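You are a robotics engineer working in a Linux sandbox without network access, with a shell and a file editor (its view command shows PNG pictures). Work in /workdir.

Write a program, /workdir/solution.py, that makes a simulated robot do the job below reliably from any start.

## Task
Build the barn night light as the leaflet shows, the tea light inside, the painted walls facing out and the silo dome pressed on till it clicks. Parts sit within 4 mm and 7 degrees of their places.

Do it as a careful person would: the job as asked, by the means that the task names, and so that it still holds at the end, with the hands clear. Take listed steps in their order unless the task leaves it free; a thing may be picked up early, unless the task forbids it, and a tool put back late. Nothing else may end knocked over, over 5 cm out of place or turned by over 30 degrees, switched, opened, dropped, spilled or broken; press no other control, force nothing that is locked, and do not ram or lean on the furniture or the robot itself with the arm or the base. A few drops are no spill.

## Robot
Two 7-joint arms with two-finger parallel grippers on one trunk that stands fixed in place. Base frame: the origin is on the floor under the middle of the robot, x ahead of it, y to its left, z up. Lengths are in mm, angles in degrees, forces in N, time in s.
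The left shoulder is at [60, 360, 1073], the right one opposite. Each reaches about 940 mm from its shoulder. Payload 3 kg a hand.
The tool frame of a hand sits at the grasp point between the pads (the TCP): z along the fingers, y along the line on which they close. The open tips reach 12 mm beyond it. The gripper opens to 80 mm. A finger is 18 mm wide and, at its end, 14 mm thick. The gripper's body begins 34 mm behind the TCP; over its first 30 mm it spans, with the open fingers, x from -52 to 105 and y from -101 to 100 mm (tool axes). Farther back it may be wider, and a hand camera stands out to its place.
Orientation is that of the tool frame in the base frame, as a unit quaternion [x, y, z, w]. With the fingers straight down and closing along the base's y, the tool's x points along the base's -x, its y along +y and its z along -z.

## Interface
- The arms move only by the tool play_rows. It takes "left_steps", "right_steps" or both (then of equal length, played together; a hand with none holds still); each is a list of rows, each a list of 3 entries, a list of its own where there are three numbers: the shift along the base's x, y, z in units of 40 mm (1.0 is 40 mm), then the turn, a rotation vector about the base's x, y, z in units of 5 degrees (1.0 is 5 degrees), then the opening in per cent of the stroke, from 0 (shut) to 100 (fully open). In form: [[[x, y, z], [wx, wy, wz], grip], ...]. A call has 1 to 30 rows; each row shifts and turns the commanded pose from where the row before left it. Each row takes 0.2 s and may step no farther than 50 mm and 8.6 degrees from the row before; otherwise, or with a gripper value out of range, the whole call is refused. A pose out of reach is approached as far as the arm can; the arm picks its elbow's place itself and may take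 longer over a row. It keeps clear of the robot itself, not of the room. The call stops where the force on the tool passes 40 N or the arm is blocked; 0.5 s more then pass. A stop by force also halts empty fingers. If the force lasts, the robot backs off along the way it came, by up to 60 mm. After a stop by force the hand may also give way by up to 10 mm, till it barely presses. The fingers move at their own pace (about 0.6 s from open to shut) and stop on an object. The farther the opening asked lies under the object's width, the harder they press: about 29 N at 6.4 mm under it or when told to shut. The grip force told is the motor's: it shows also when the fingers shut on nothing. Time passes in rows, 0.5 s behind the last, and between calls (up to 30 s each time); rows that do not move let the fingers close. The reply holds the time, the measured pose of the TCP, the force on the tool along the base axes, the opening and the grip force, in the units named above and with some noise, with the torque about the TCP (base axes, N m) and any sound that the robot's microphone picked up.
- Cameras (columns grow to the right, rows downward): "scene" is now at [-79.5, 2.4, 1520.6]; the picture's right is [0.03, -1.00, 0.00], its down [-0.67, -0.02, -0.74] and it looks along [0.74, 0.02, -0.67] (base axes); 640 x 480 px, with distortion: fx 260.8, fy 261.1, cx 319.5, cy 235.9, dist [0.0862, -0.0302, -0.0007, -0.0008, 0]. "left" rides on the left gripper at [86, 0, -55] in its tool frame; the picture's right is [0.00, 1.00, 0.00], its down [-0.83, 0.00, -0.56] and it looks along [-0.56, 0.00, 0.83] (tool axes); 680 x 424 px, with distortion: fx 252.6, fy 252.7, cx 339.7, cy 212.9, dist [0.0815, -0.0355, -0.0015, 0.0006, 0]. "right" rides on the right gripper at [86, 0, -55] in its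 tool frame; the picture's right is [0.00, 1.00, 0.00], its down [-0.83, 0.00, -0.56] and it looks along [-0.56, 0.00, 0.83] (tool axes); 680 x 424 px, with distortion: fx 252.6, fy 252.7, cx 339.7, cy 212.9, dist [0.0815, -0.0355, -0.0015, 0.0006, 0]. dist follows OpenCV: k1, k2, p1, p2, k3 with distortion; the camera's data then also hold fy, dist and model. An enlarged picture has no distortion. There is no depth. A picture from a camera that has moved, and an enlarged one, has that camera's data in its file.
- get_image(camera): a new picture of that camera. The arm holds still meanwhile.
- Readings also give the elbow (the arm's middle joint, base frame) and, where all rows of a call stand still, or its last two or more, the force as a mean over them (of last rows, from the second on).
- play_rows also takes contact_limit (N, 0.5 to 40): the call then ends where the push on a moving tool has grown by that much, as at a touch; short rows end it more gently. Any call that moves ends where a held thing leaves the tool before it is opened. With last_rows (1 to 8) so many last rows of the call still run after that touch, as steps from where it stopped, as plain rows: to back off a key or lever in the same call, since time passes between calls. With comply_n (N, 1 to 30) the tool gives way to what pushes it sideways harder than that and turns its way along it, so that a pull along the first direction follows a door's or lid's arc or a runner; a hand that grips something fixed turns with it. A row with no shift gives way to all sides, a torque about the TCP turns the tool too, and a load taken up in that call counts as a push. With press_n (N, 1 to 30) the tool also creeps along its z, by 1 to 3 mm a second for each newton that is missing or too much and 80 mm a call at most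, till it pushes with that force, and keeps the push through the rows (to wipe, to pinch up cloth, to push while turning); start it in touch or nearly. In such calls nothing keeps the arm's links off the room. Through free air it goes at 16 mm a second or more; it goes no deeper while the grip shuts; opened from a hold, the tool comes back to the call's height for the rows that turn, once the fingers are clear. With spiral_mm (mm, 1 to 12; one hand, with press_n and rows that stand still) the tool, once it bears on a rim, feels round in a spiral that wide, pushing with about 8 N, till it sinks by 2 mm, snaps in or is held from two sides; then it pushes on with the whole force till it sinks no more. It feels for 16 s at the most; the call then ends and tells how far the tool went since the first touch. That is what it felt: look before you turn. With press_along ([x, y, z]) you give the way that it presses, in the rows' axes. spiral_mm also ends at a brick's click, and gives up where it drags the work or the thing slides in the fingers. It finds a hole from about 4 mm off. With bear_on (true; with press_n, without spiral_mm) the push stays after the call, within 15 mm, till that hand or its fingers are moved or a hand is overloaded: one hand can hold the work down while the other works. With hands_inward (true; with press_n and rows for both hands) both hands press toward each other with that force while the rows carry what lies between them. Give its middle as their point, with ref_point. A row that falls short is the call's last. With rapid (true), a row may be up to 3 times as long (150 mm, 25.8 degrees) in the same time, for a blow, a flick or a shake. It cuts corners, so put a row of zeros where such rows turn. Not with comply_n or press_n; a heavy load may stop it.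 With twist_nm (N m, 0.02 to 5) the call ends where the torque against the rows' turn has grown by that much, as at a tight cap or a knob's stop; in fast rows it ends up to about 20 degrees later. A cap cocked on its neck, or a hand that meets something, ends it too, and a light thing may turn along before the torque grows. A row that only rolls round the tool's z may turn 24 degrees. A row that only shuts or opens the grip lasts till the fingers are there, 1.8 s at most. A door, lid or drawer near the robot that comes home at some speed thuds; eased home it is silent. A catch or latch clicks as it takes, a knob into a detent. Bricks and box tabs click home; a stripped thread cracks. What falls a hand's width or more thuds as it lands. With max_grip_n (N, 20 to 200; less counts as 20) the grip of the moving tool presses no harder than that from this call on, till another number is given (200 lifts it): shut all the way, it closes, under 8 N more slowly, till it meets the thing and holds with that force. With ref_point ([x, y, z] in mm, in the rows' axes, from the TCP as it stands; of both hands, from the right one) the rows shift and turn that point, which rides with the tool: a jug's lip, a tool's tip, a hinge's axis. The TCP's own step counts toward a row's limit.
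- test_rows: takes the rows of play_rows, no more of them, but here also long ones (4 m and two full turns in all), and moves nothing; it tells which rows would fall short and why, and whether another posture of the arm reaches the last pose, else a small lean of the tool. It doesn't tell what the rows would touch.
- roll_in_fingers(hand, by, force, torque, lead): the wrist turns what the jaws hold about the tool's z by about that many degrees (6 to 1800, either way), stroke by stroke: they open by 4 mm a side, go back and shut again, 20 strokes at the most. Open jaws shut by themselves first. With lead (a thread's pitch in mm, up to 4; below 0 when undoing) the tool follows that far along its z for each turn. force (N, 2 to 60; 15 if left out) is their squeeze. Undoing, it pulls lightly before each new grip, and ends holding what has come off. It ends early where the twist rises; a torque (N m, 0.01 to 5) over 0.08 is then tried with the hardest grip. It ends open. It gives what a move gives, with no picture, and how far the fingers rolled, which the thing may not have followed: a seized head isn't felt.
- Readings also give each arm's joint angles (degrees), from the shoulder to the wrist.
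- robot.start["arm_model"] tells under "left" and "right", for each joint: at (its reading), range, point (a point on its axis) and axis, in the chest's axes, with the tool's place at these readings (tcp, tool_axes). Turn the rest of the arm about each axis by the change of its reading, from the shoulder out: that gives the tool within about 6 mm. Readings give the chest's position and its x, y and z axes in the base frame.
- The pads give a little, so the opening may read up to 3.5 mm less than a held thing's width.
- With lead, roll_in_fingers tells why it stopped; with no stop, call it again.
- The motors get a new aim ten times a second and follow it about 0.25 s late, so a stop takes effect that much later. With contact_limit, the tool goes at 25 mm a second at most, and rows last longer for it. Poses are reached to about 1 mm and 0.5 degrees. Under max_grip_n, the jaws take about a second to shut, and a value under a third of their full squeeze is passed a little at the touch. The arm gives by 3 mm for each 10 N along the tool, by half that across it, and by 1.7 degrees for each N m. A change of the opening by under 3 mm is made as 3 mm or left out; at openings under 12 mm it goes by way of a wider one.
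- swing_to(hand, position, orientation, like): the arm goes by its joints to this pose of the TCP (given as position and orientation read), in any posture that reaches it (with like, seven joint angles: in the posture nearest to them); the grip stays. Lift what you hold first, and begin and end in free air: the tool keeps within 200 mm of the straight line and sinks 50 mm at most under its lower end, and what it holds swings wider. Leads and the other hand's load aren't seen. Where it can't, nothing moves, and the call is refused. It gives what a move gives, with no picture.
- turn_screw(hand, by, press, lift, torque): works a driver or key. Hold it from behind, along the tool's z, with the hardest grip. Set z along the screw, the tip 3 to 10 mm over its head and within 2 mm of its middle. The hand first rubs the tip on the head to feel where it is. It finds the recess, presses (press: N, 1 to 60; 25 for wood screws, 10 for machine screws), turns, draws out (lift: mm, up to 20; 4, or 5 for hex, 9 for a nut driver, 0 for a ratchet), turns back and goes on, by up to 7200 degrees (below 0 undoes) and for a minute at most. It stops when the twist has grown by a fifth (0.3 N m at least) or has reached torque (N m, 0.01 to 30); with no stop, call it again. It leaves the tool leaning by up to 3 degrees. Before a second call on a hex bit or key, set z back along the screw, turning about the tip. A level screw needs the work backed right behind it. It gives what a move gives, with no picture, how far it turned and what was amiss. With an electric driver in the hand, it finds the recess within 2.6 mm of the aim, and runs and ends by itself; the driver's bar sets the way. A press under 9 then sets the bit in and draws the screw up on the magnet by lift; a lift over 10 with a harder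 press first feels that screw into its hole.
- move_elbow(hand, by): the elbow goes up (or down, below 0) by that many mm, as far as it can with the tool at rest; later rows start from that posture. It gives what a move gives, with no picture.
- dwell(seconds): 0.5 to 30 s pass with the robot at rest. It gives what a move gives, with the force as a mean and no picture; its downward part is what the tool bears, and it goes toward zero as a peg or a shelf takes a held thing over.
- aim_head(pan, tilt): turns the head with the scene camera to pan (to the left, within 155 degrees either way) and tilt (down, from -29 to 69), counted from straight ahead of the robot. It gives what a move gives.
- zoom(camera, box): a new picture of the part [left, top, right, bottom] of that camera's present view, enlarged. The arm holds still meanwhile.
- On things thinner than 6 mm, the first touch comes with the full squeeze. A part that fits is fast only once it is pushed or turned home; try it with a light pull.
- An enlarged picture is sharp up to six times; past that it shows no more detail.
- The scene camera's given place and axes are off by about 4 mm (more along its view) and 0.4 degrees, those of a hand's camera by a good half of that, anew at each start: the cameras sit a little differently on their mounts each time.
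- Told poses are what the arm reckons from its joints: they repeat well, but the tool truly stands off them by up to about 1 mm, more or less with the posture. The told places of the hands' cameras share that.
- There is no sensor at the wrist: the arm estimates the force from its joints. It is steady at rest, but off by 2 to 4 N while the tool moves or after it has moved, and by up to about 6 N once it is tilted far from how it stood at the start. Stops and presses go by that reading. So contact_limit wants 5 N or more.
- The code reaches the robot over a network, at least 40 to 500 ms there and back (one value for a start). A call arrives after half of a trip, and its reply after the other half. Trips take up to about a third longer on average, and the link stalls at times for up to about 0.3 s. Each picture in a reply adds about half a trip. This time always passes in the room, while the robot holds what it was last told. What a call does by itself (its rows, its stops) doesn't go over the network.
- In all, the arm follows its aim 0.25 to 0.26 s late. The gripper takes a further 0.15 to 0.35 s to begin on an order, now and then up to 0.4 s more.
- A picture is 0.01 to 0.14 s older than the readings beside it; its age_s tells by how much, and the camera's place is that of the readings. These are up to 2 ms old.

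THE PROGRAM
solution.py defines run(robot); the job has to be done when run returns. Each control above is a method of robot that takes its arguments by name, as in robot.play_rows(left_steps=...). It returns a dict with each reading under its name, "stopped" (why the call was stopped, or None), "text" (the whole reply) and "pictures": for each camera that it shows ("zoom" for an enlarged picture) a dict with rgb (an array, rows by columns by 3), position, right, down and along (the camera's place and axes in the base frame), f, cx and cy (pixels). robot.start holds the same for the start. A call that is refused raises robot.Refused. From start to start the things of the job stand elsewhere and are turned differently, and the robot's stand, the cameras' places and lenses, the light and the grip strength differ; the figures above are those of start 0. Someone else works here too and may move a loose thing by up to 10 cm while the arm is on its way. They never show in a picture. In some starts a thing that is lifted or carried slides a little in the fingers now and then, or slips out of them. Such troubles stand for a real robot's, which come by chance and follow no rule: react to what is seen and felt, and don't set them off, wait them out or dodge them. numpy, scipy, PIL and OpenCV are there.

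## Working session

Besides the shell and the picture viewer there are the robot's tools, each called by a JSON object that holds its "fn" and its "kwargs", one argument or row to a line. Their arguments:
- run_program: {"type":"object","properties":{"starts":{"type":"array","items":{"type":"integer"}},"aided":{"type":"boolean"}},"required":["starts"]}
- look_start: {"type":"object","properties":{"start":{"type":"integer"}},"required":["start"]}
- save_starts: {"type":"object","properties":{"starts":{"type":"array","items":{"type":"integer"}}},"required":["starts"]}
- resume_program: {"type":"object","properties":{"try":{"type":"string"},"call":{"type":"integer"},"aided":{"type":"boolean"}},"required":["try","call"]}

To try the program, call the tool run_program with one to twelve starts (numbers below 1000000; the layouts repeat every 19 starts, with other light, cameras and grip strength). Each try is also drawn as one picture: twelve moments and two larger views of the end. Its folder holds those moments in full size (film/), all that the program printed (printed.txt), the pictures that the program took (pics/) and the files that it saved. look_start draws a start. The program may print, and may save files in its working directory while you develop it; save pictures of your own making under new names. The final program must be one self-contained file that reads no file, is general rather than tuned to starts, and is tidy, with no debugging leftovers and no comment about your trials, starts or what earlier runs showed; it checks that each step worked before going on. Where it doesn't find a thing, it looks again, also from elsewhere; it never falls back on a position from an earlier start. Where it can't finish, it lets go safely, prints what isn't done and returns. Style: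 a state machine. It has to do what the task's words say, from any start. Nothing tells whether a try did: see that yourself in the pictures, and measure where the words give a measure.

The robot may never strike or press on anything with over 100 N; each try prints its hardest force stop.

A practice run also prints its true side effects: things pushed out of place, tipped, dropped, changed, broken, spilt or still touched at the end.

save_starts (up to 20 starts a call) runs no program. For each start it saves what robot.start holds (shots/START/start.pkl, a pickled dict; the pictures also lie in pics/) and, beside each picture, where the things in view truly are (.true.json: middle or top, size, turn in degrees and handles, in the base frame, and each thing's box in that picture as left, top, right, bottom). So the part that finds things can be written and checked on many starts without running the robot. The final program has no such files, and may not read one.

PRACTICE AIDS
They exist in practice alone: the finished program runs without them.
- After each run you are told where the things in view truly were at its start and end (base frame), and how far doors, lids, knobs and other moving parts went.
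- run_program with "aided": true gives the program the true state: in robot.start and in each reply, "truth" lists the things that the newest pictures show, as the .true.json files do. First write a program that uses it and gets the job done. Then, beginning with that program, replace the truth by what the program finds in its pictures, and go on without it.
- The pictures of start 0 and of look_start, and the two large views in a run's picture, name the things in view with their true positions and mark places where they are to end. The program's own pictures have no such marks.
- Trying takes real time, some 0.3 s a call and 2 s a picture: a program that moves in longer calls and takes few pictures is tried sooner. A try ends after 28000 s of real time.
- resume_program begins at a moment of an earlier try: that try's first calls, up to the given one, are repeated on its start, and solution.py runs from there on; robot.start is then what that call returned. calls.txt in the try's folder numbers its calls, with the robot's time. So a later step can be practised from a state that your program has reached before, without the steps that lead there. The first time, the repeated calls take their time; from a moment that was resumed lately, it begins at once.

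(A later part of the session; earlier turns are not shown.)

```bash
cd /workdir && cat src/1_kit.py
```

```text
"""Builds the barn night light as its leaflet shows.

The things are known as models made of convex solids. Their poses come from
fitting the models' edges to the pictures; the same models serve to choose
grasps that are in reach and touch nothing else. The job itself is the state
machine `Job` at the end of this file.

Units are mm, degrees and N. A pose is a 4 x 4 matrix. Seen from its front, a
thing's own x runs to the right, its y to the back and its z up.
"""
import itertools
from dataclasses import dataclass, replace

import cv2
import numpy as np
from scipy.ndimage import gaussian_filter1d, maximum_filter
from scipy.optimize import least_squares
from scipy.spatial import ConvexHull
from scipy.spatial.transform import Rotation

# ---------------------------------------------------------------------- poses

UP = np.array([0.0, 0.0, 1.0])


def norm(v):
    return np.linalg.norm(v, axis=-1)


def unit(v):
    return v / np.maximum(norm(v), 1e-9)[..., None]


def wrap(degrees):
    return (degrees + 180) % 360 - 180


def angle(a, b):
    return np.degrees(np.arccos(np.clip(a @ b, -1, 1)))


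def grid(*axes):
    return np.stack(np.meshgrid(*axes), -1).reshape(-1, len(axes)).astype(float)


def shift(x=0.0, y=0.0, z=0.0):
    pose = np.eye(4)
    pose[:3, 3] = x, y, z
    return pose


def turn(x=0.0, y=0.0, z=0.0):
    """The pose that turns by this rotation vector."""
    pose = np.eye(4)
    pose[:3, :3] = cv2.Rodrigues(np.radians([x, y, z]))[0]
    return pose


def motion(six):
    return shift(*six[:3]) @ turn(*six[3:])


def six_of(pose):
    """The shift and the rotation vector of a pose."""
    return np.r_[pose[:3, 3], Rotation.from_matrix(pose[:3, :3]).as_rotvec(degrees=True)]


def inv(pose):
    return np.linalg.inv(pose)


def apply(pose, points):
    return np.asarray(points, float) @ pose[:3, :3].T + pose[:3, 3]


def yaw_of(pose):
    return np.degrees(np.arctan2(pose[1, 0], pose[0, 0]))


# --------------------------------------------------------------------- shapes

OAK, BIRCH, HOLE = (185, 130, 72), (210, 175, 122), (70, 42, 22)
RED, WHITE, SLATE = (170, 40, 35), (235, 230, 218), (76, 77, 81)
GREEN, YELLOW, BROWN = (45, 115, 60), (240, 180, 40), (80, 45, 25)
PINK, BLACK, STEEL = (215, 55, 115), (40, 38, 36), (200, 198, 190)


class Shape:
    """A union of convex solids, each given as (corners, colour)."""

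    def __init__(self, *solids):
        planes, edges, owners = [], [], []
        for corners, _ in solids:
            hull = ConvexHull(corners)
            planes.append(np.unique(hull.equations.round(5), axis=0))
            edges.append(np.vstack(self._edge_samples(hull)))
            owners += [len(planes) - 1] * len(edges[-1])
        self.planes = np.vstack(planes)
        counts = [len(p) for p in planes]
        self.first_plane = np.cumsum([0] + counts[:-1])
        self.solid_of_plane = np.repeat(np.arange(len(solids)), counts)
        self.colours = np.array([colour for _, colour in solids], float)
        edges = np.vstack(edges)
        inward = [unit(edges[:, 5 - k] - edges[:, k] * (edges[:, 2] * edges[:, 3]).sum(1)[:, None]) for k in (2, 3)]
        beyond = [edges[:, 0] + 0.3 * way - 0.02 * edges[:, k] for way, k in zip(inward, (2, 3))]
        own = self.colours[owners]
        seam = [((self.outside(points) < 0) & (own[:, None] == self.colours).all(2)).any(1) for points in beyond]
        edges = edges[~(seam[0] | seam[1])]
        self.points, self.tangents, self.normals = edges[:, 0], edges[:, 1], edges[:, 2:]
        self.sharp = (self.normals[:, 0] * self.normals[:, 1]).sum(1) < 0.85
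        self.corners = np.vstack([corners for corners, _ in solids])
        self.middle = (self.corners.min(0) + self.corners.max(0)) / 2
        self.half_size = np.ptp(self.corners, axis=0) / 2
        self.radius = norm(self.corners - self.middle).max()

    @staticmethod
    def _edge_samples(hull):
        """Points 2 mm apart on the edges, each with its tangent and both face normals."""
        samples, normals = [], hull.equations[:, :3]
        for face, neighbours in enumerate(hull.neighbors):
            for k, other in enumerate(neighbours):
                if other > face and normals[face] @ normals[other] < 0.99999:
                    a, b = hull.points[np.delete(hull.simplices[face], k)]
                    count = max(1, round(norm(b - a) / 2))
                    sample = np.tile([a, unit(b - a), normals[face], normals[other]], (count, 1, 1))
                    sample[:, 0] += np.outer((np.arange(count) + 0.5) / count, b - a)
                    samples.append(sample)
        return samples

    def cast(self, eye, rays):
        """Where rays first meet the shape: distance (inf for a miss), colour, normal."""
        slope = rays @ self.planes[:, :3].T + 1e-12
        reach = -(self.planes[:, :3] @ eye + self.planes[:, 3]) / slope
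        entering = np.where(slope < 0, reach, -np.inf)
        near = np.maximum.reduceat(entering, self.first_plane, axis=1)
        far = np.minimum.reduceat(np.where(slope > 0, reach, np.inf), self.first_plane, axis=1)
        near[(near > far) | (near < 0)] = np.inf
        solid = near.argmin(1)
        plane = np.where(self.solid_of_plane == solid[:, None], entering, -np.inf).argmax(1)
        return near.min(1), self.colours[solid], self.planes[plane, :3]

    def outside(self, points):
        """How far each of the points lies outside each solid, at least."""
        return np.maximum.reduceat(points @ self.planes[:, :3].T + self.planes[:, 3], self.first_plane, axis=1)

    def distance(self, points):
        return self.outside(points).min()


def box(xs, ys, zs, colour):
    """A block; a single number stands for plus and minus that much."""
    spans = [(-s, s) if np.isscalar(s) else s for s in (xs, ys, zs)]
    return np.array(list(itertools.product(*spans)), float), colour


def plate(outline, colour, ys=(-4, 4)):
    return np.array([(x, y, z) for x, z in outline for y in ys], float), colour


def paint(outline, colour, coat=1):
    """Paint on a plate's front."""
    return plate(outline, colour, (-4 - 0.05 * coat, -3.9))


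def mirrored(*half):
    return [(side * x, z) for x, z in half for side in (-1, 1)]


def oblong(x, z, half_width, half_height):
    return [(x + i * half_width, z + k * half_height) for i in (-1, 1) for k in (-1, 1)]


def circle(x, z, radius, count=32, start=0):
    angles = np.radians(start + np.arange(count) * 360 / count)
    return list(zip(x + radius * np.cos(angles), z + radius * np.sin(angles)))


def lathe(profile, colour, x=0, y=0, count=32):
    return np.array([(*xy, z) for r, z in profile for xy in circle(x, y, r, count)]), colour


def peg(half_width, root, tip):
    """A tab with its lead-in."""
    shank = box(half_width, 4, (root, tip + 1.5 * np.sign(root - tip)), BIRCH)[0]
    return np.vstack([shank, box(half_width - 1.5, 2.5, (tip,), BIRCH)[0]]), BIRCH


def slot(x, y, half_x, half_y):
    return box((x - half_x, x + half_x), (y - half_y, y + half_y), (-0.1, 0.03), HOLE)


def window(x, z):
    return [paint(oblong(x, z, 7, 7), WHITE, 2), plate(oblong(x, z, 4.5, 4.5), HOLE, (-4.15, 4.05))]


TAB = 9.0
BOARD_SIZE = np.array([160.0, 88.0, 22.0])      # half width, half depth, height
RACK_SIZE = np.array([125.0, 130.0, 18.0])
DOWEL = np.array([78.0, 32.0, 100.0])           # its top
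BARN = (-35, 22)

BOARD = Shape(
    box(*BOARD_SIZE[:2], (-BOARD_SIZE[2], 0), OAK),
    lathe([(5, 0), (5, DOWEL[2] - 1.5), (3.5, DOWEL[2])], BIRCH, *DOWEL[:2], count=16),
    slot(-35, 66, 30.2, 4.2), slot(-35, -22, 30.2, 4.2), slot(-79, 22, 4.2, 24.2),
    slot(9, 22, 4.2, 24.2), slot(-128, 58, 9.2, 4.2), slot(134, 58, 9.2, 4.2),
    slot(-125, -12, 6.2, 4.2), slot(128, -14, 6.2, 4.2),
    slot(-115, -66, 19.2, 4.2), slot(75, -66, 19.2, 4.2))
RACK = Shape(
    box(*RACK_SIZE[:2], (-RACK_SIZE[2], 0), BIRCH), slot(0, -100, 5.6, 4.6),
    *[slot(side * x, y, half, 4.6) for side in (-1, 1) for x, y, half in
      [(64, 105.5, 30.6), (64, 35, 24.6), (100, -35, 9.6), (32, -35, 6.6), (82, -100, 19.6)]])
GABLE_OUTLINE = mirrored((48, 0), (48, 55), (32, 84), (0, 98))
GABLE = Shape(
    plate(GABLE_OUTLINE, BIRCH), peg(30, 0, -TAB), paint(GABLE_OUTLINE, RED), *window(0, 68.3),
    paint(oblong(0, 44, 22, 1.5), WHITE, 2),
    *[paint(oblong(x, 22.7, 1.5, 22.7), WHITE, 2) for x in (-20.5, 20.5)])
WALL_OUTLINE = mirrored((37.5, 0), (39.5, 4), (39.5, 54))
WALL = Shape(plate(WALL_OUTLINE, BIRCH), peg(24, 0, -TAB), paint(WALL_OUTLINE, RED),
             *window(-18, 32), *window(18, 32))
PINE = Shape(
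    peg(9, 0, -TAB), box(12, 4, (0, 4), BROWN), box(5, 4, (4, 14), BROWN),
    plate(mirrored((20, 14), (9.5, 34)), GREEN), plate(mirrored((16, 34), (6.5, 53)), GREEN),
    plate(mirrored((12, 53), (1.2, 75)), GREEN))
SUNFLOWER = Shape(
    peg(6, 0, -TAB), plate(mirrored((9, 0), (3, 8)), GREEN), box(2.5, 4, (8, 30), GREEN),
    *[plate(circle(0, 42, 15.5, 4, start), YELLOW) for start in (0, 30, 60)],
    plate(circle(0, 42, 6.5, 16), BROWN, (-4.05, 4.05)))
HEART = Shape(
    peg(5, 0, -TAB), box(8, 4, (0, 3), BIRCH), box(2.5, 3.95, (3, 11), BIRCH),
    *[plate([(side * x, z) for x, z in [(0, 7), (10.5, 17.4), (12.3, 20.4), (12.8, 23.2),
                                        (11.8, 26.7), (8.6, 29.1), (4.5, 29.2), (1.4, 27), (0, 24)]],
            PINK) for side in (-1, 1)])
FENCE = Shape(
    peg(19, 0, -TAB), box(28, 4, (0, 6), WHITE), box(28, 4, (20, 26), WHITE),
    *[plate(oblong(x, 16, 4, 16) + [(x, 37)], WHITE) for x in (-22.5, -7.5, 7.5, 22.5)])
ROOF = Shape(
    box(11, 54, (50, 65), SLATE), peg(5, 65, 65 + TAB),
    *[plate([(side * x, z) for x, z in pitch], SLATE, (-54, 54)) for side in (-1, 1) for pitch in
      ([(52.5, 0), (57.7, 0), (35.5, 39.6), (32.5, 36)], [(32.5, 36), (35.5, 39.6), (0, 55), (0, 50)])])
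CUPOLA = Shape(
    box(17, 17, (24, 28), SLATE), box(14, 14, (0, 24), WHITE), box(5.2, 4.2, (-0.03, 28.03), BLACK),
    *[box(8, 14.1, (z - 1, z + 1), SLATE) for z in (8, 12, 16)])
TEA_LIGHT = Shape(lathe([(17.9, 0), (17.9, 17)], WHITE),
                  lathe([(2.7, 17), (4.5, 23), (0.8, 35)], YELLOW, count=16))
WHITE_RING, RED_RING = (Shape(lathe([(22, 0), (23, 1), (23, 29), (22, 30)], colour),
                              lathe([(5.5, -0.03), (5.5, 30.03)], np.multiply(colour, 0.4), count=16))
                        for colour in (WHITE, RED))
DOME = Shape(lathe([(24.5, 0)] + [(24.5 * np.cos(a), 11 + 17.1 * np.sin(a))
                                for a in np.radians([0, 15, 30, 45, 60, 75, 88])], SLATE),
             lathe([(5.2, -0.03), (5.2, 10)], np.multiply(SLATE, 0.3), count=16))
ROUND = (TEA_LIGHT, WHITE_RING, RED_RING, DOME)

PALM = Shape(
    plate(mirrored((22, -34), (31, -42), (31, -104)), WHITE, (-101, 101)),
    box((-52, -31), 17, (-80, -42), WHITE), plate([(31, -92), (31, -76), (75, -58), (75, -75)], BLACK, (-13, 13)),
    box((73, 105), 13, (-82, -47), BLACK), lathe([(48, -104), (48, -260)], WHITE, count=8))
FINGER = Shape(
    plate(mirrored((9, -5.5), (9, 9), (6, 12)), BLACK, (0, 8.5)),
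    plate(mirrored((9, -5.5), (9, 9), (6, 12)), STEEL, (8.5, 14)),
    (np.array([(x, y, z) for x in (-10, 10) for y, z in
               [(8, -5.5), (14, -5.5), (26, -25), (26, -36), (10, -36)]], float), STEEL))


class Thing:
    """A shape with a pose, which is kept relative to what carries it."""

    def __init__(self, name, shape, carrier=None, local=None):
        self.name, self.shape, self.carrier, self.local = name, shape, carrier, local
        self.astray = False         # it may lie any way up and on anything
        self.last_pose = shift(700, 0, 0)

    @property
    def known(self):
        return self.local is not None and (self.carrier is None or self.carrier.known)

    @property
    def pose(self):
        return self.carrier.pose @ self.local if self.carrier else self.local

    @pose.setter
    def pose(self, pose):
        self.local = inv(self.carrier.pose) @ pose if self.carrier else pose

    def hand_to(self, carrier):
        pose = self.pose
        self.carrier = carrier
        self.pose = pose

    def lose(self):
        if self.known:
            self.last_pose = self.pose
        self.carrier = self.local = None

    def root(self):
        return self.carrier.root() if self.carrier else self

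    def rides_on(self, other):
        return self is other or (self.carrier is not None and self.carrier.rides_on(other))

    def corners(self):
        return apply(self.pose, self.shape.corners)

    def middle(self):
        return apply(self.pose, self.shape.middle)

    def edges_from(self, eye):
        """The points and tangents of the edges that are turned toward the eye."""
        shape, pose = self.shape, self.pose
        facing = ((apply(inv(pose), eye) - shape.points)[:, None] * shape.normals).sum(2) > 0
        drawn = np.where(shape.sharp, facing.any(1), facing[:, 0] != facing[:, 1])
        return apply(pose, shape.points[drawn]), shape.tangents[drawn] @ pose[:3, :3].T


def gap(a, b, enough=15.0):
    """The room between two things, known up to `enough`; below zero they overlap."""
    room = enough
    if norm(a.middle() - b.middle()) < a.shape.radius + b.shape.radius + enough:
        for one, other in (a, b), (b, a):
            points = apply(inv(other.pose) @ one.pose, one.shape.points)
            near = (abs(points - other.shape.middle) < other.shape.half_size + enough).all(1)
            if near.any():
                room = min(room, other.shape.distance(points[near]))
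    return room
```

```bash
cd /workdir && cat src/5_job.py
```

```text
# -------------------------------------------------------------------- the job

TOUCH = 9.0             # N; what counts as meeting something
CLICK_FORCE = 31.0
PATIENCE = 6            # how often anything is tried for the sake of one part


class Job:
    """The state machine. Each state is a method that returns the next state.

    survey (> seek) (> calibrate) > choose, and from there
        drag > choose                                   to bring the board or the rack into reach,
        make_room > pick > ... > release > survey       to put a loose part somewhere else,
        pick > carry > insert > release > check (> press > check) > choose      to put a part on.
    A Trouble in any state leads to recover, and one too many to finish. A part that has fallen
    is found by seek, and turned upright by hand_over between pick and carry.
    """

    def __init__(self, robot):
        self.robot, self.bench = robot, Bench(robot)
        self.todo = list(self.bench.steps)
        self.step = self.haul = self.plan = None
        self.way_back = None        # the step that returns the held part to where it was taken
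        self.touched = None         # the part that the fingers are at work on
        self.surveyed = False       # since the hands were last at work
        self.troubles = self.detours = self.tries = 0

    def run(self):
        state = self.survey
        while state:
            try:
                state = state()
            except (Trouble, self.robot.Refused) as trouble:
                print(f"Trouble: {trouble}")
                self.troubles += 1
                if state == self.finish:
                    break
                state = self.recover if self.troubles < PATIENCE else self.finish
        print("Not done: " + ", ".join(step.part.name for step in self.todo) if self.todo else "All parts are on.")

    @property
    def arm(self):
        return self.plan.arm

    # The states.

    def survey(self):
        """Looks over the table with the scene camera."""
        self.bench.survey()
        self.surveyed = True
        return self.seek if self.bench.missing() else self.choose

    def seek(self):
        """Looks with the hands' cameras for what has fallen or does not show to the scene camera."""
        for thing in self.bench.missing():
            if not self.bench.sweep(thing):
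                self.troubles += 2
                raise Trouble(f"cannot find the {thing.name}")
        step = self.todo[0]
        if step is self.step and self.tries < 3 and step.nearly_done():
            step.part.hand_to(step.base)
            step.part.astray, self.touched = False, step.part
            return self.check
        return self.choose

    def calibrate(self):
        """Brings the three cameras into agreement."""
        for arm in self.bench.arms:
            self.bench.calibrate_hand(arm)
        self.bench.calibrate_scene()
        return self.survey

    def choose(self):
        """Decides what comes next: a part, or what has to be moved for its sake."""
        bench = self.bench
        if not self.todo:
            return self.finish
        if not bench.calibrated:
            return self.calibrate
        self.step, self.tries, self.touched = self.todo[0], 0, None
        part = self.step.part
        self.haul = None if part.astray or self.detours >= 2 * PATIENCE else bench.haul_for(part)
        if not self.surveyed and (self.haul or part.carrier is None):
            return self.survey
        if self.haul:
            return self.make_room if bench.in_the_way(self.haul) else self.drag
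        self.plan = self.plan_for(self.step)
        return self.pick if self.plan else self.make_room

    def make_room(self):
        """Finds another place for a thing that hinders the haul or the grasp."""
        bench, wanted = self.bench, self.haul.base if self.haul else self.step.part
        near = sorted((t for t in bench.loose() if gap(t, wanted, 70) < 70), key=lambda t: gap(t, wanted, 70))
        self.detours += 1
        for thing in bench.in_the_way(self.haul) if self.haul else near * (self.detours < PATIENCE):
            places = bench.free_places(thing, self.haul)
            for place in places[:1] + places[5::len(places) // 8 + 1]:
                self.step = Step(thing, None, place, ())
                self.plan = self.plan_for(self.step)
                if self.plan:
                    return self.pick
        raise Trouble(f"there is no way to move the {wanted.name}")

    def drag(self):
        """Slides the board or the rack over the table."""
        bench, haul, base = self.bench, self.haul, self.haul.base
        self.detours += 1
        for handle in haul.handles:
            goal = haul.goal
            if handle is base:      # the dowel turns in the fingers
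                goal = shift(*(apply(goal, DOWEL) - apply(base.pose, DOWEL))) @ base.pose
            self.plan = bench.plan(base, handle, GRASPS[handle.shape], base.pose, goal)
            if self.plan:
                break
        else:
            raise Trouble(f"cannot reach the {base.name}")
        self.grasp(handle)
        end = goal @ inv(base.pose) @ self.arm.pose
        end[2, 3] = self.arm.pose[2, 3]
        give = 4 * unit(end[:3, 3] - self.arm.pose[:3, 3])
        self.arm.move((shift(*give) @ end, 6), (end, SLOW))
        base.pose = haul.goal
        self.let_go()
        return self.choose if bench.settle(bench.look(self.arm), base, 25) else self.survey

    def pick(self):
        """Takes the part and lifts it clear."""
        part = self.step.part
        part.pose = part.pose @ turn(z=self.plan.first)
        self.grasp(part)
        self.way_back = Step(part, part.carrier, part.local, (TAB,) if part.carrier else ())
        self.take_up(part)
        self.arm.move((backed(self.arm.pose, 14), 2 * SLOW))
        return self.hand_over if self.plan.then else self.carry

    def hand_over(self):
        """Holds the part out; the other hand measures it from three sides and takes it."""
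        bench, part, giver, taker = self.bench, self.step.part, self.plan, self.plan.then
        self.expect_hold()
        bench.travel(giver.arm, bench.meeting(giver, taker)[1] @ giver.hold)
        meant, views = part.pose, []
        for roll in (-70, 70, 0):
            pose = meant @ taker.hold @ shift(z=-STAND_OFF) @ turn(z=roll)
            if taker.arm.strain(pose) < np.inf:
                taker.arm.move((pose, FAST), opening=taker.grasp.opening)
                views.append(bench.look(taker.arm, part.middle() + (part.shape.radius + 20) * np.vstack([np.eye(3), -np.eye(3)])))
        slid = [raised(giver.arm.pose @ turn(y=by) @ part.local, -sag) for by in (0, -20, 20, -45, 45) for sag in (0, 8, 16)]
        if not best_fit(views, part, slid):
            raise Trouble(f"the {part.name} does not show in the hand")
        off = six_of(inv(meant @ taker.hold) @ part.pose @ taker.hold)
        if norm(off[:3]) > 4 or norm(off[3:]) > 5:
            self.tries += 1
            held = Plan(giver.arm, replace(giver.grasp, pose=inv(part.local)), 0)
            self.plan = bench.relay(self.step, [held]) or held
            if not self.plan.then or self.tries > PATIENCE:
                raise Trouble(f"the {part.name} has slid too far")
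            bench.rest(but=giver.arm)
            return self.hand_over
        part.pose = part.pose @ turn(z=taker.first)
        tool = part.pose @ taker.grasp.pose
        taker.arm.move((tool @ shift(z=-55), STEADY))
        if not taker.arm.move((tool, SLOW), touch=TOUCH):
            taker.arm.set_grip(0)
        self.plan, leaver = (taker, giver) if taker.arm.holds(taker.grasp.width) else (giver, taker)
        self.take_up(part)
        leaver.arm.set_grip(leaver.grasp.opening)
        leaver.arm.move((leaver.arm.pose @ shift(z=-STAND_OFF), STEADY))
        bench.rest(but=self.arm)
        if leaver is taker:
            raise Trouble(f"the {taker.arm.side} hand missed the {part.name}")
        self.tries = 0
        return self.hand_over if self.plan.then else self.carry

    def carry(self):
        """Brings the part over its place."""
        self.expect_hold()
        self.bench.travel(self.arm, self.tool_at(max(self.step.entries, default=0) + 32))
        return self.insert

    def insert(self):
        """Lines the part up by sight and lowers it till it is in; each new try is a little to the side."""
        step, arm = self.step, self.arm
        entry = max(step.entries, default=0)
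        self.line_up()
        if not arm.move((self.tool_at(entry + 12), 2 * SLOW), (self.tool_at(entry + 5), SLOW), touch=TOUCH):
            self.line_up()
            legs = []
            for height in step.entries:
                legs += [(self.tool_at(height + 1.5), SLOW), (self.tool_at(max(height - 2.5, step.short)), CREEP)]
            bottom = (step.short or -1.5) - max(self.sag() - 1, 0)
            if min(step.entries, default=9) > step.short + 4:
                legs += [(self.tool_at(step.short + 1.5), SLOW if step.short else SLOW / 2)]
            arm.move(*legs, (self.tool_at(bottom), CREEP), touch=TOUCH)
        self.expect_hold()
        if step.part.pose[2, 3] - step.release[2, 3] < 1.8 + 1.5 * step.clicks:
            return self.release
        self.tries += 1
        arm.move((raised(arm.pose, self.tool_at(entry + 15)[2, 3] - arm.pose[2, 3]), 2 * SLOW))
        if self.tries > PATIENCE:
            raise Trouble(f"the {step.part.name} does not go in")
        return self.insert

    def release(self):
        """Lets go of the part, after pushing it home if it is one that clicks."""
        step = self.step
        if step.clicks:
            self.arm.push(CLICK_FORCE)
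        step.part.carrier, step.part.local, step.part.astray = step.base, step.seat, False
        self.way_back, self.tries = None, 0
        self.let_go()
        return self.check if step is self.todo[0] else self.survey

    def check(self):
        """Looks whether the part sits in its place."""
        bench, step, part = self.bench, self.step, self.step.part
        for viewpoint in bench.viewpoints(self.arm, part)[:4]:
            bench.travel(self.arm, viewpoint)
            view = bench.look(self.arm, np.vstack([part.corners() + d for d in box(50, 50, (0,), 0)[0]]))
            self.find_base(view)
            if fit([view], part, (0.4, 0.4, 3, 2, 2, 0 if part.shape in ROUND else 1), 6).good(0.45):
                break
            part.local = step.seat
        else:
            raise Trouble(f"the {part.name} does not show in its place")
        off = six_of(inv(step.seat) @ part.local)
        unclicked = step.clicks and not self.arm.clicked and (off[2] > 1 or not self.tries)
        if off[2] > 2.2 or norm(off[3:]) > 4 or unclicked:
            return self.press
        print(f"The {part.name} is on.")
        self.todo.pop(0)
        self.troubles = self.detours = 0
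        return self.choose

    def press(self):
        """Presses the part home with the shut fingers."""
        step, part, arm = self.step, self.step.part, self.arm
        self.tries += 1
        choices = grasps(-12, (part.shape.corners[:, 2].max() + 12 - PAD_MIDDLE,), (0, 90, 180, -90), (0, 15))
        plan = self.bench.plan(part, part, choices, part.pose, step.goal, arms=[arm])
        if self.tries > 2 or not plan:
            if step.clicks:     # a pull on it could lift the board
                return self.finish
            raise Trouble(f"the {part.name} does not go home")
        home = step.goal @ plan.grasp.pose
        proud = part.pose[2, 3] - step.goal[2, 3]
        self.bench.travel(arm, raised(home, proud + 20), 0)
        arm.move((raised(home, proud + 4), SLOW), (raised(home, -4), CREEP), touch=TOUCH)
        if step.clicks:
            arm.push(CLICK_FORCE)
        arm.move((raised(arm.pose, LOOK_HEIGHT), STEADY))
        part.local = step.seat
        return self.check

    def recover(self):
        """Takes back a part that is still held; otherwise frees the hand for a fresh look."""
        if self.holding() and not self.step.part.astray:
            self.step, self.plan.last, self.tries = self.way_back, 0, 0
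            return self.carry
        self.free_hand()
        return self.survey

    def finish(self):
        """Sets down what is still held and takes the hands away."""
        self.free_hand()
        self.bench.rest()

    # What the states share.

    def plan_for(self, step):
        bench, part = self.bench, step.part
        plan = bench.plan(part, part, step.choices, part.pose, step.release, step.turns)
        return plan or (bench.relay(step, bench.pickups(part)) if part.astray else None)

    def tool_at(self, height):
        """The tool's pose that has the held part so far over its seat."""
        release = self.step.release @ turn(z=self.plan.last)
        probe = 0.6 * max(self.tries - 1, 0) ** 0.5 * np.exp(2.4j * self.tries)
        return shift(probe.real, probe.imag, height - self.step.short) @ release @ inv(self.step.part.local)

    def grasp(self, part):
        """Goes over the part, looks, goes down and shuts the fingers on it."""
        bench, arm, grasp, base = self.bench, self.arm, self.plan.grasp, part.root()
        small = base in bench.loose()
        self.surveyed, self.touched = False, part if part.astray else None
        bench.rest(but=arm)
        bench.travel(arm, backed(part.pose @ grasp.pose, LOOK_HEIGHT), grasp.opening)
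        if not bench.settle(bench.look(arm, part.corners() if small else None), base, 8):
            raise Trouble(f"the {base.name} is not where it was")
        tool = part.pose @ grasp.pose
        if abs(wrap(twist_of(tool) - twist_of(arm.pose))) > 20:
            raise Trouble(f"the {base.name} faces another way")
        overlap = part.corners()[:, 2].max() - tool[2, 3] + 13
        arm.move((backed(tool, overlap + 8), STEADY))
        if small:
            seen = part.pose
            if not bench.settle(bench.look(arm), part, 4) or norm(apply(part.pose - seen, part.shape.middle)) > 2:
                raise Trouble(f"the {part.name} has moved")
            part.pose = seen
        self.touched = None if part is bench.board else part
        if arm.move((backed(tool, 4), SLOW), touch=TOUCH) or arm.move((tool, SLOW / 2), touch=TOUCH):
            if norm((arm.pose - tool)[:3, 3]) > 2:
                raise Trouble(f"the fingers met something at the {part.name}")
            arm.move((backed(arm.pose, 1.5), SLOW))
        arm.set_grip(0)
        if not arm.holds(grasp.width):
            raise Trouble(f"the fingers missed the {part.name}")

    def take_up(self, part):
        """Notes that the hand has the part, centred by its pads."""
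        part.hand_to(self.arm.palm)
        off = six_of(part.local @ self.plan.grasp.pose) * (1, 0, 1, 0, 1, 0)
        part.local, self.arm.clicked = motion(off) @ inv(self.plan.grasp.pose), False

    def holding(self):
        return self.way_back is not None and self.arm.holds(self.plan.grasp.width)

    def expect_hold(self):
        if not self.holding():
            raise Trouble(f"the {self.step.part.name} has slipped out")

    def let_go(self):
        self.arm.set_grip(min(self.plan.grasp.width + 10, 80))
        self.arm.move((backed(self.arm.pose, LOOK_HEIGHT), STEADY))

    def free_hand(self):
        """Sets down what is held where it was taken, lets go, and no longer trusts that part's pose."""
        if self.holding():
            self.bench.rest(but=self.arm)
            over = shift(*self.way_back.goal[:2, 3], self.bench.top() + 110) @ DOWN
            self.bench.travel(self.arm, over)
            self.arm.move((raised(over, TABLE_HEIGHT + 14 - over[2, 3]), SLOW), touch=TOUCH)
        if self.touched:
            self.touched.lose()
            self.touched.astray = True
        self.touched = self.way_back = None
        if self.plan and self.arm.grip == 0:
            self.let_go()

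    def find_base(self, view):
        """Fits what the part goes on. True if it shows."""
        base = self.step.base
        found = self.bench.settle(view, base.root(), 4)
        if base.carrier:
            found = refine([view], base, (1, 1, 0.5, 0.5, 0.5, 1), 3)
        return found

    def sag(self):
        """How far the held part has slid down in the fingers."""
        return (self.arm.pose @ inv(self.plan.grasp.pose))[2, 3] - self.step.part.pose[2, 3]

    def line_up(self):
        """Measures the place and the held part, which may have slid, in one picture."""
        arm, part = self.arm, self.step.part
        self.expect_hold()
        view = self.bench.look(arm)
        if self.step.base and not self.find_base(view):
            raise Trouble(f"the {self.step.base.name} is not where it was")
        upright = shift(*arm.pose[:3, 3]) @ turn(z=twist_of(arm.pose))
        held = best = part.pose
        best_score = 0.4
        for slide in [0] + [sag - self.sag() for sag in range(0, 25, 3) if abs(sag - self.sag()) > 1]:
            part.pose = raised(held, -slide)
            match = fit([view], part, (0.4, 0.5, 1.2 if slide else 0.4, 0.2, 0.4, 0.2), 2.2 if slide else 3, upright)
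            score = (match.share + match.least) / 2 + (0 if slide else 0.1 / (1 + self.tries))
            if score > best_score:
                best, best_score = part.pose, score
        part.pose = best


def run(robot):
    Job(robot).run()
```

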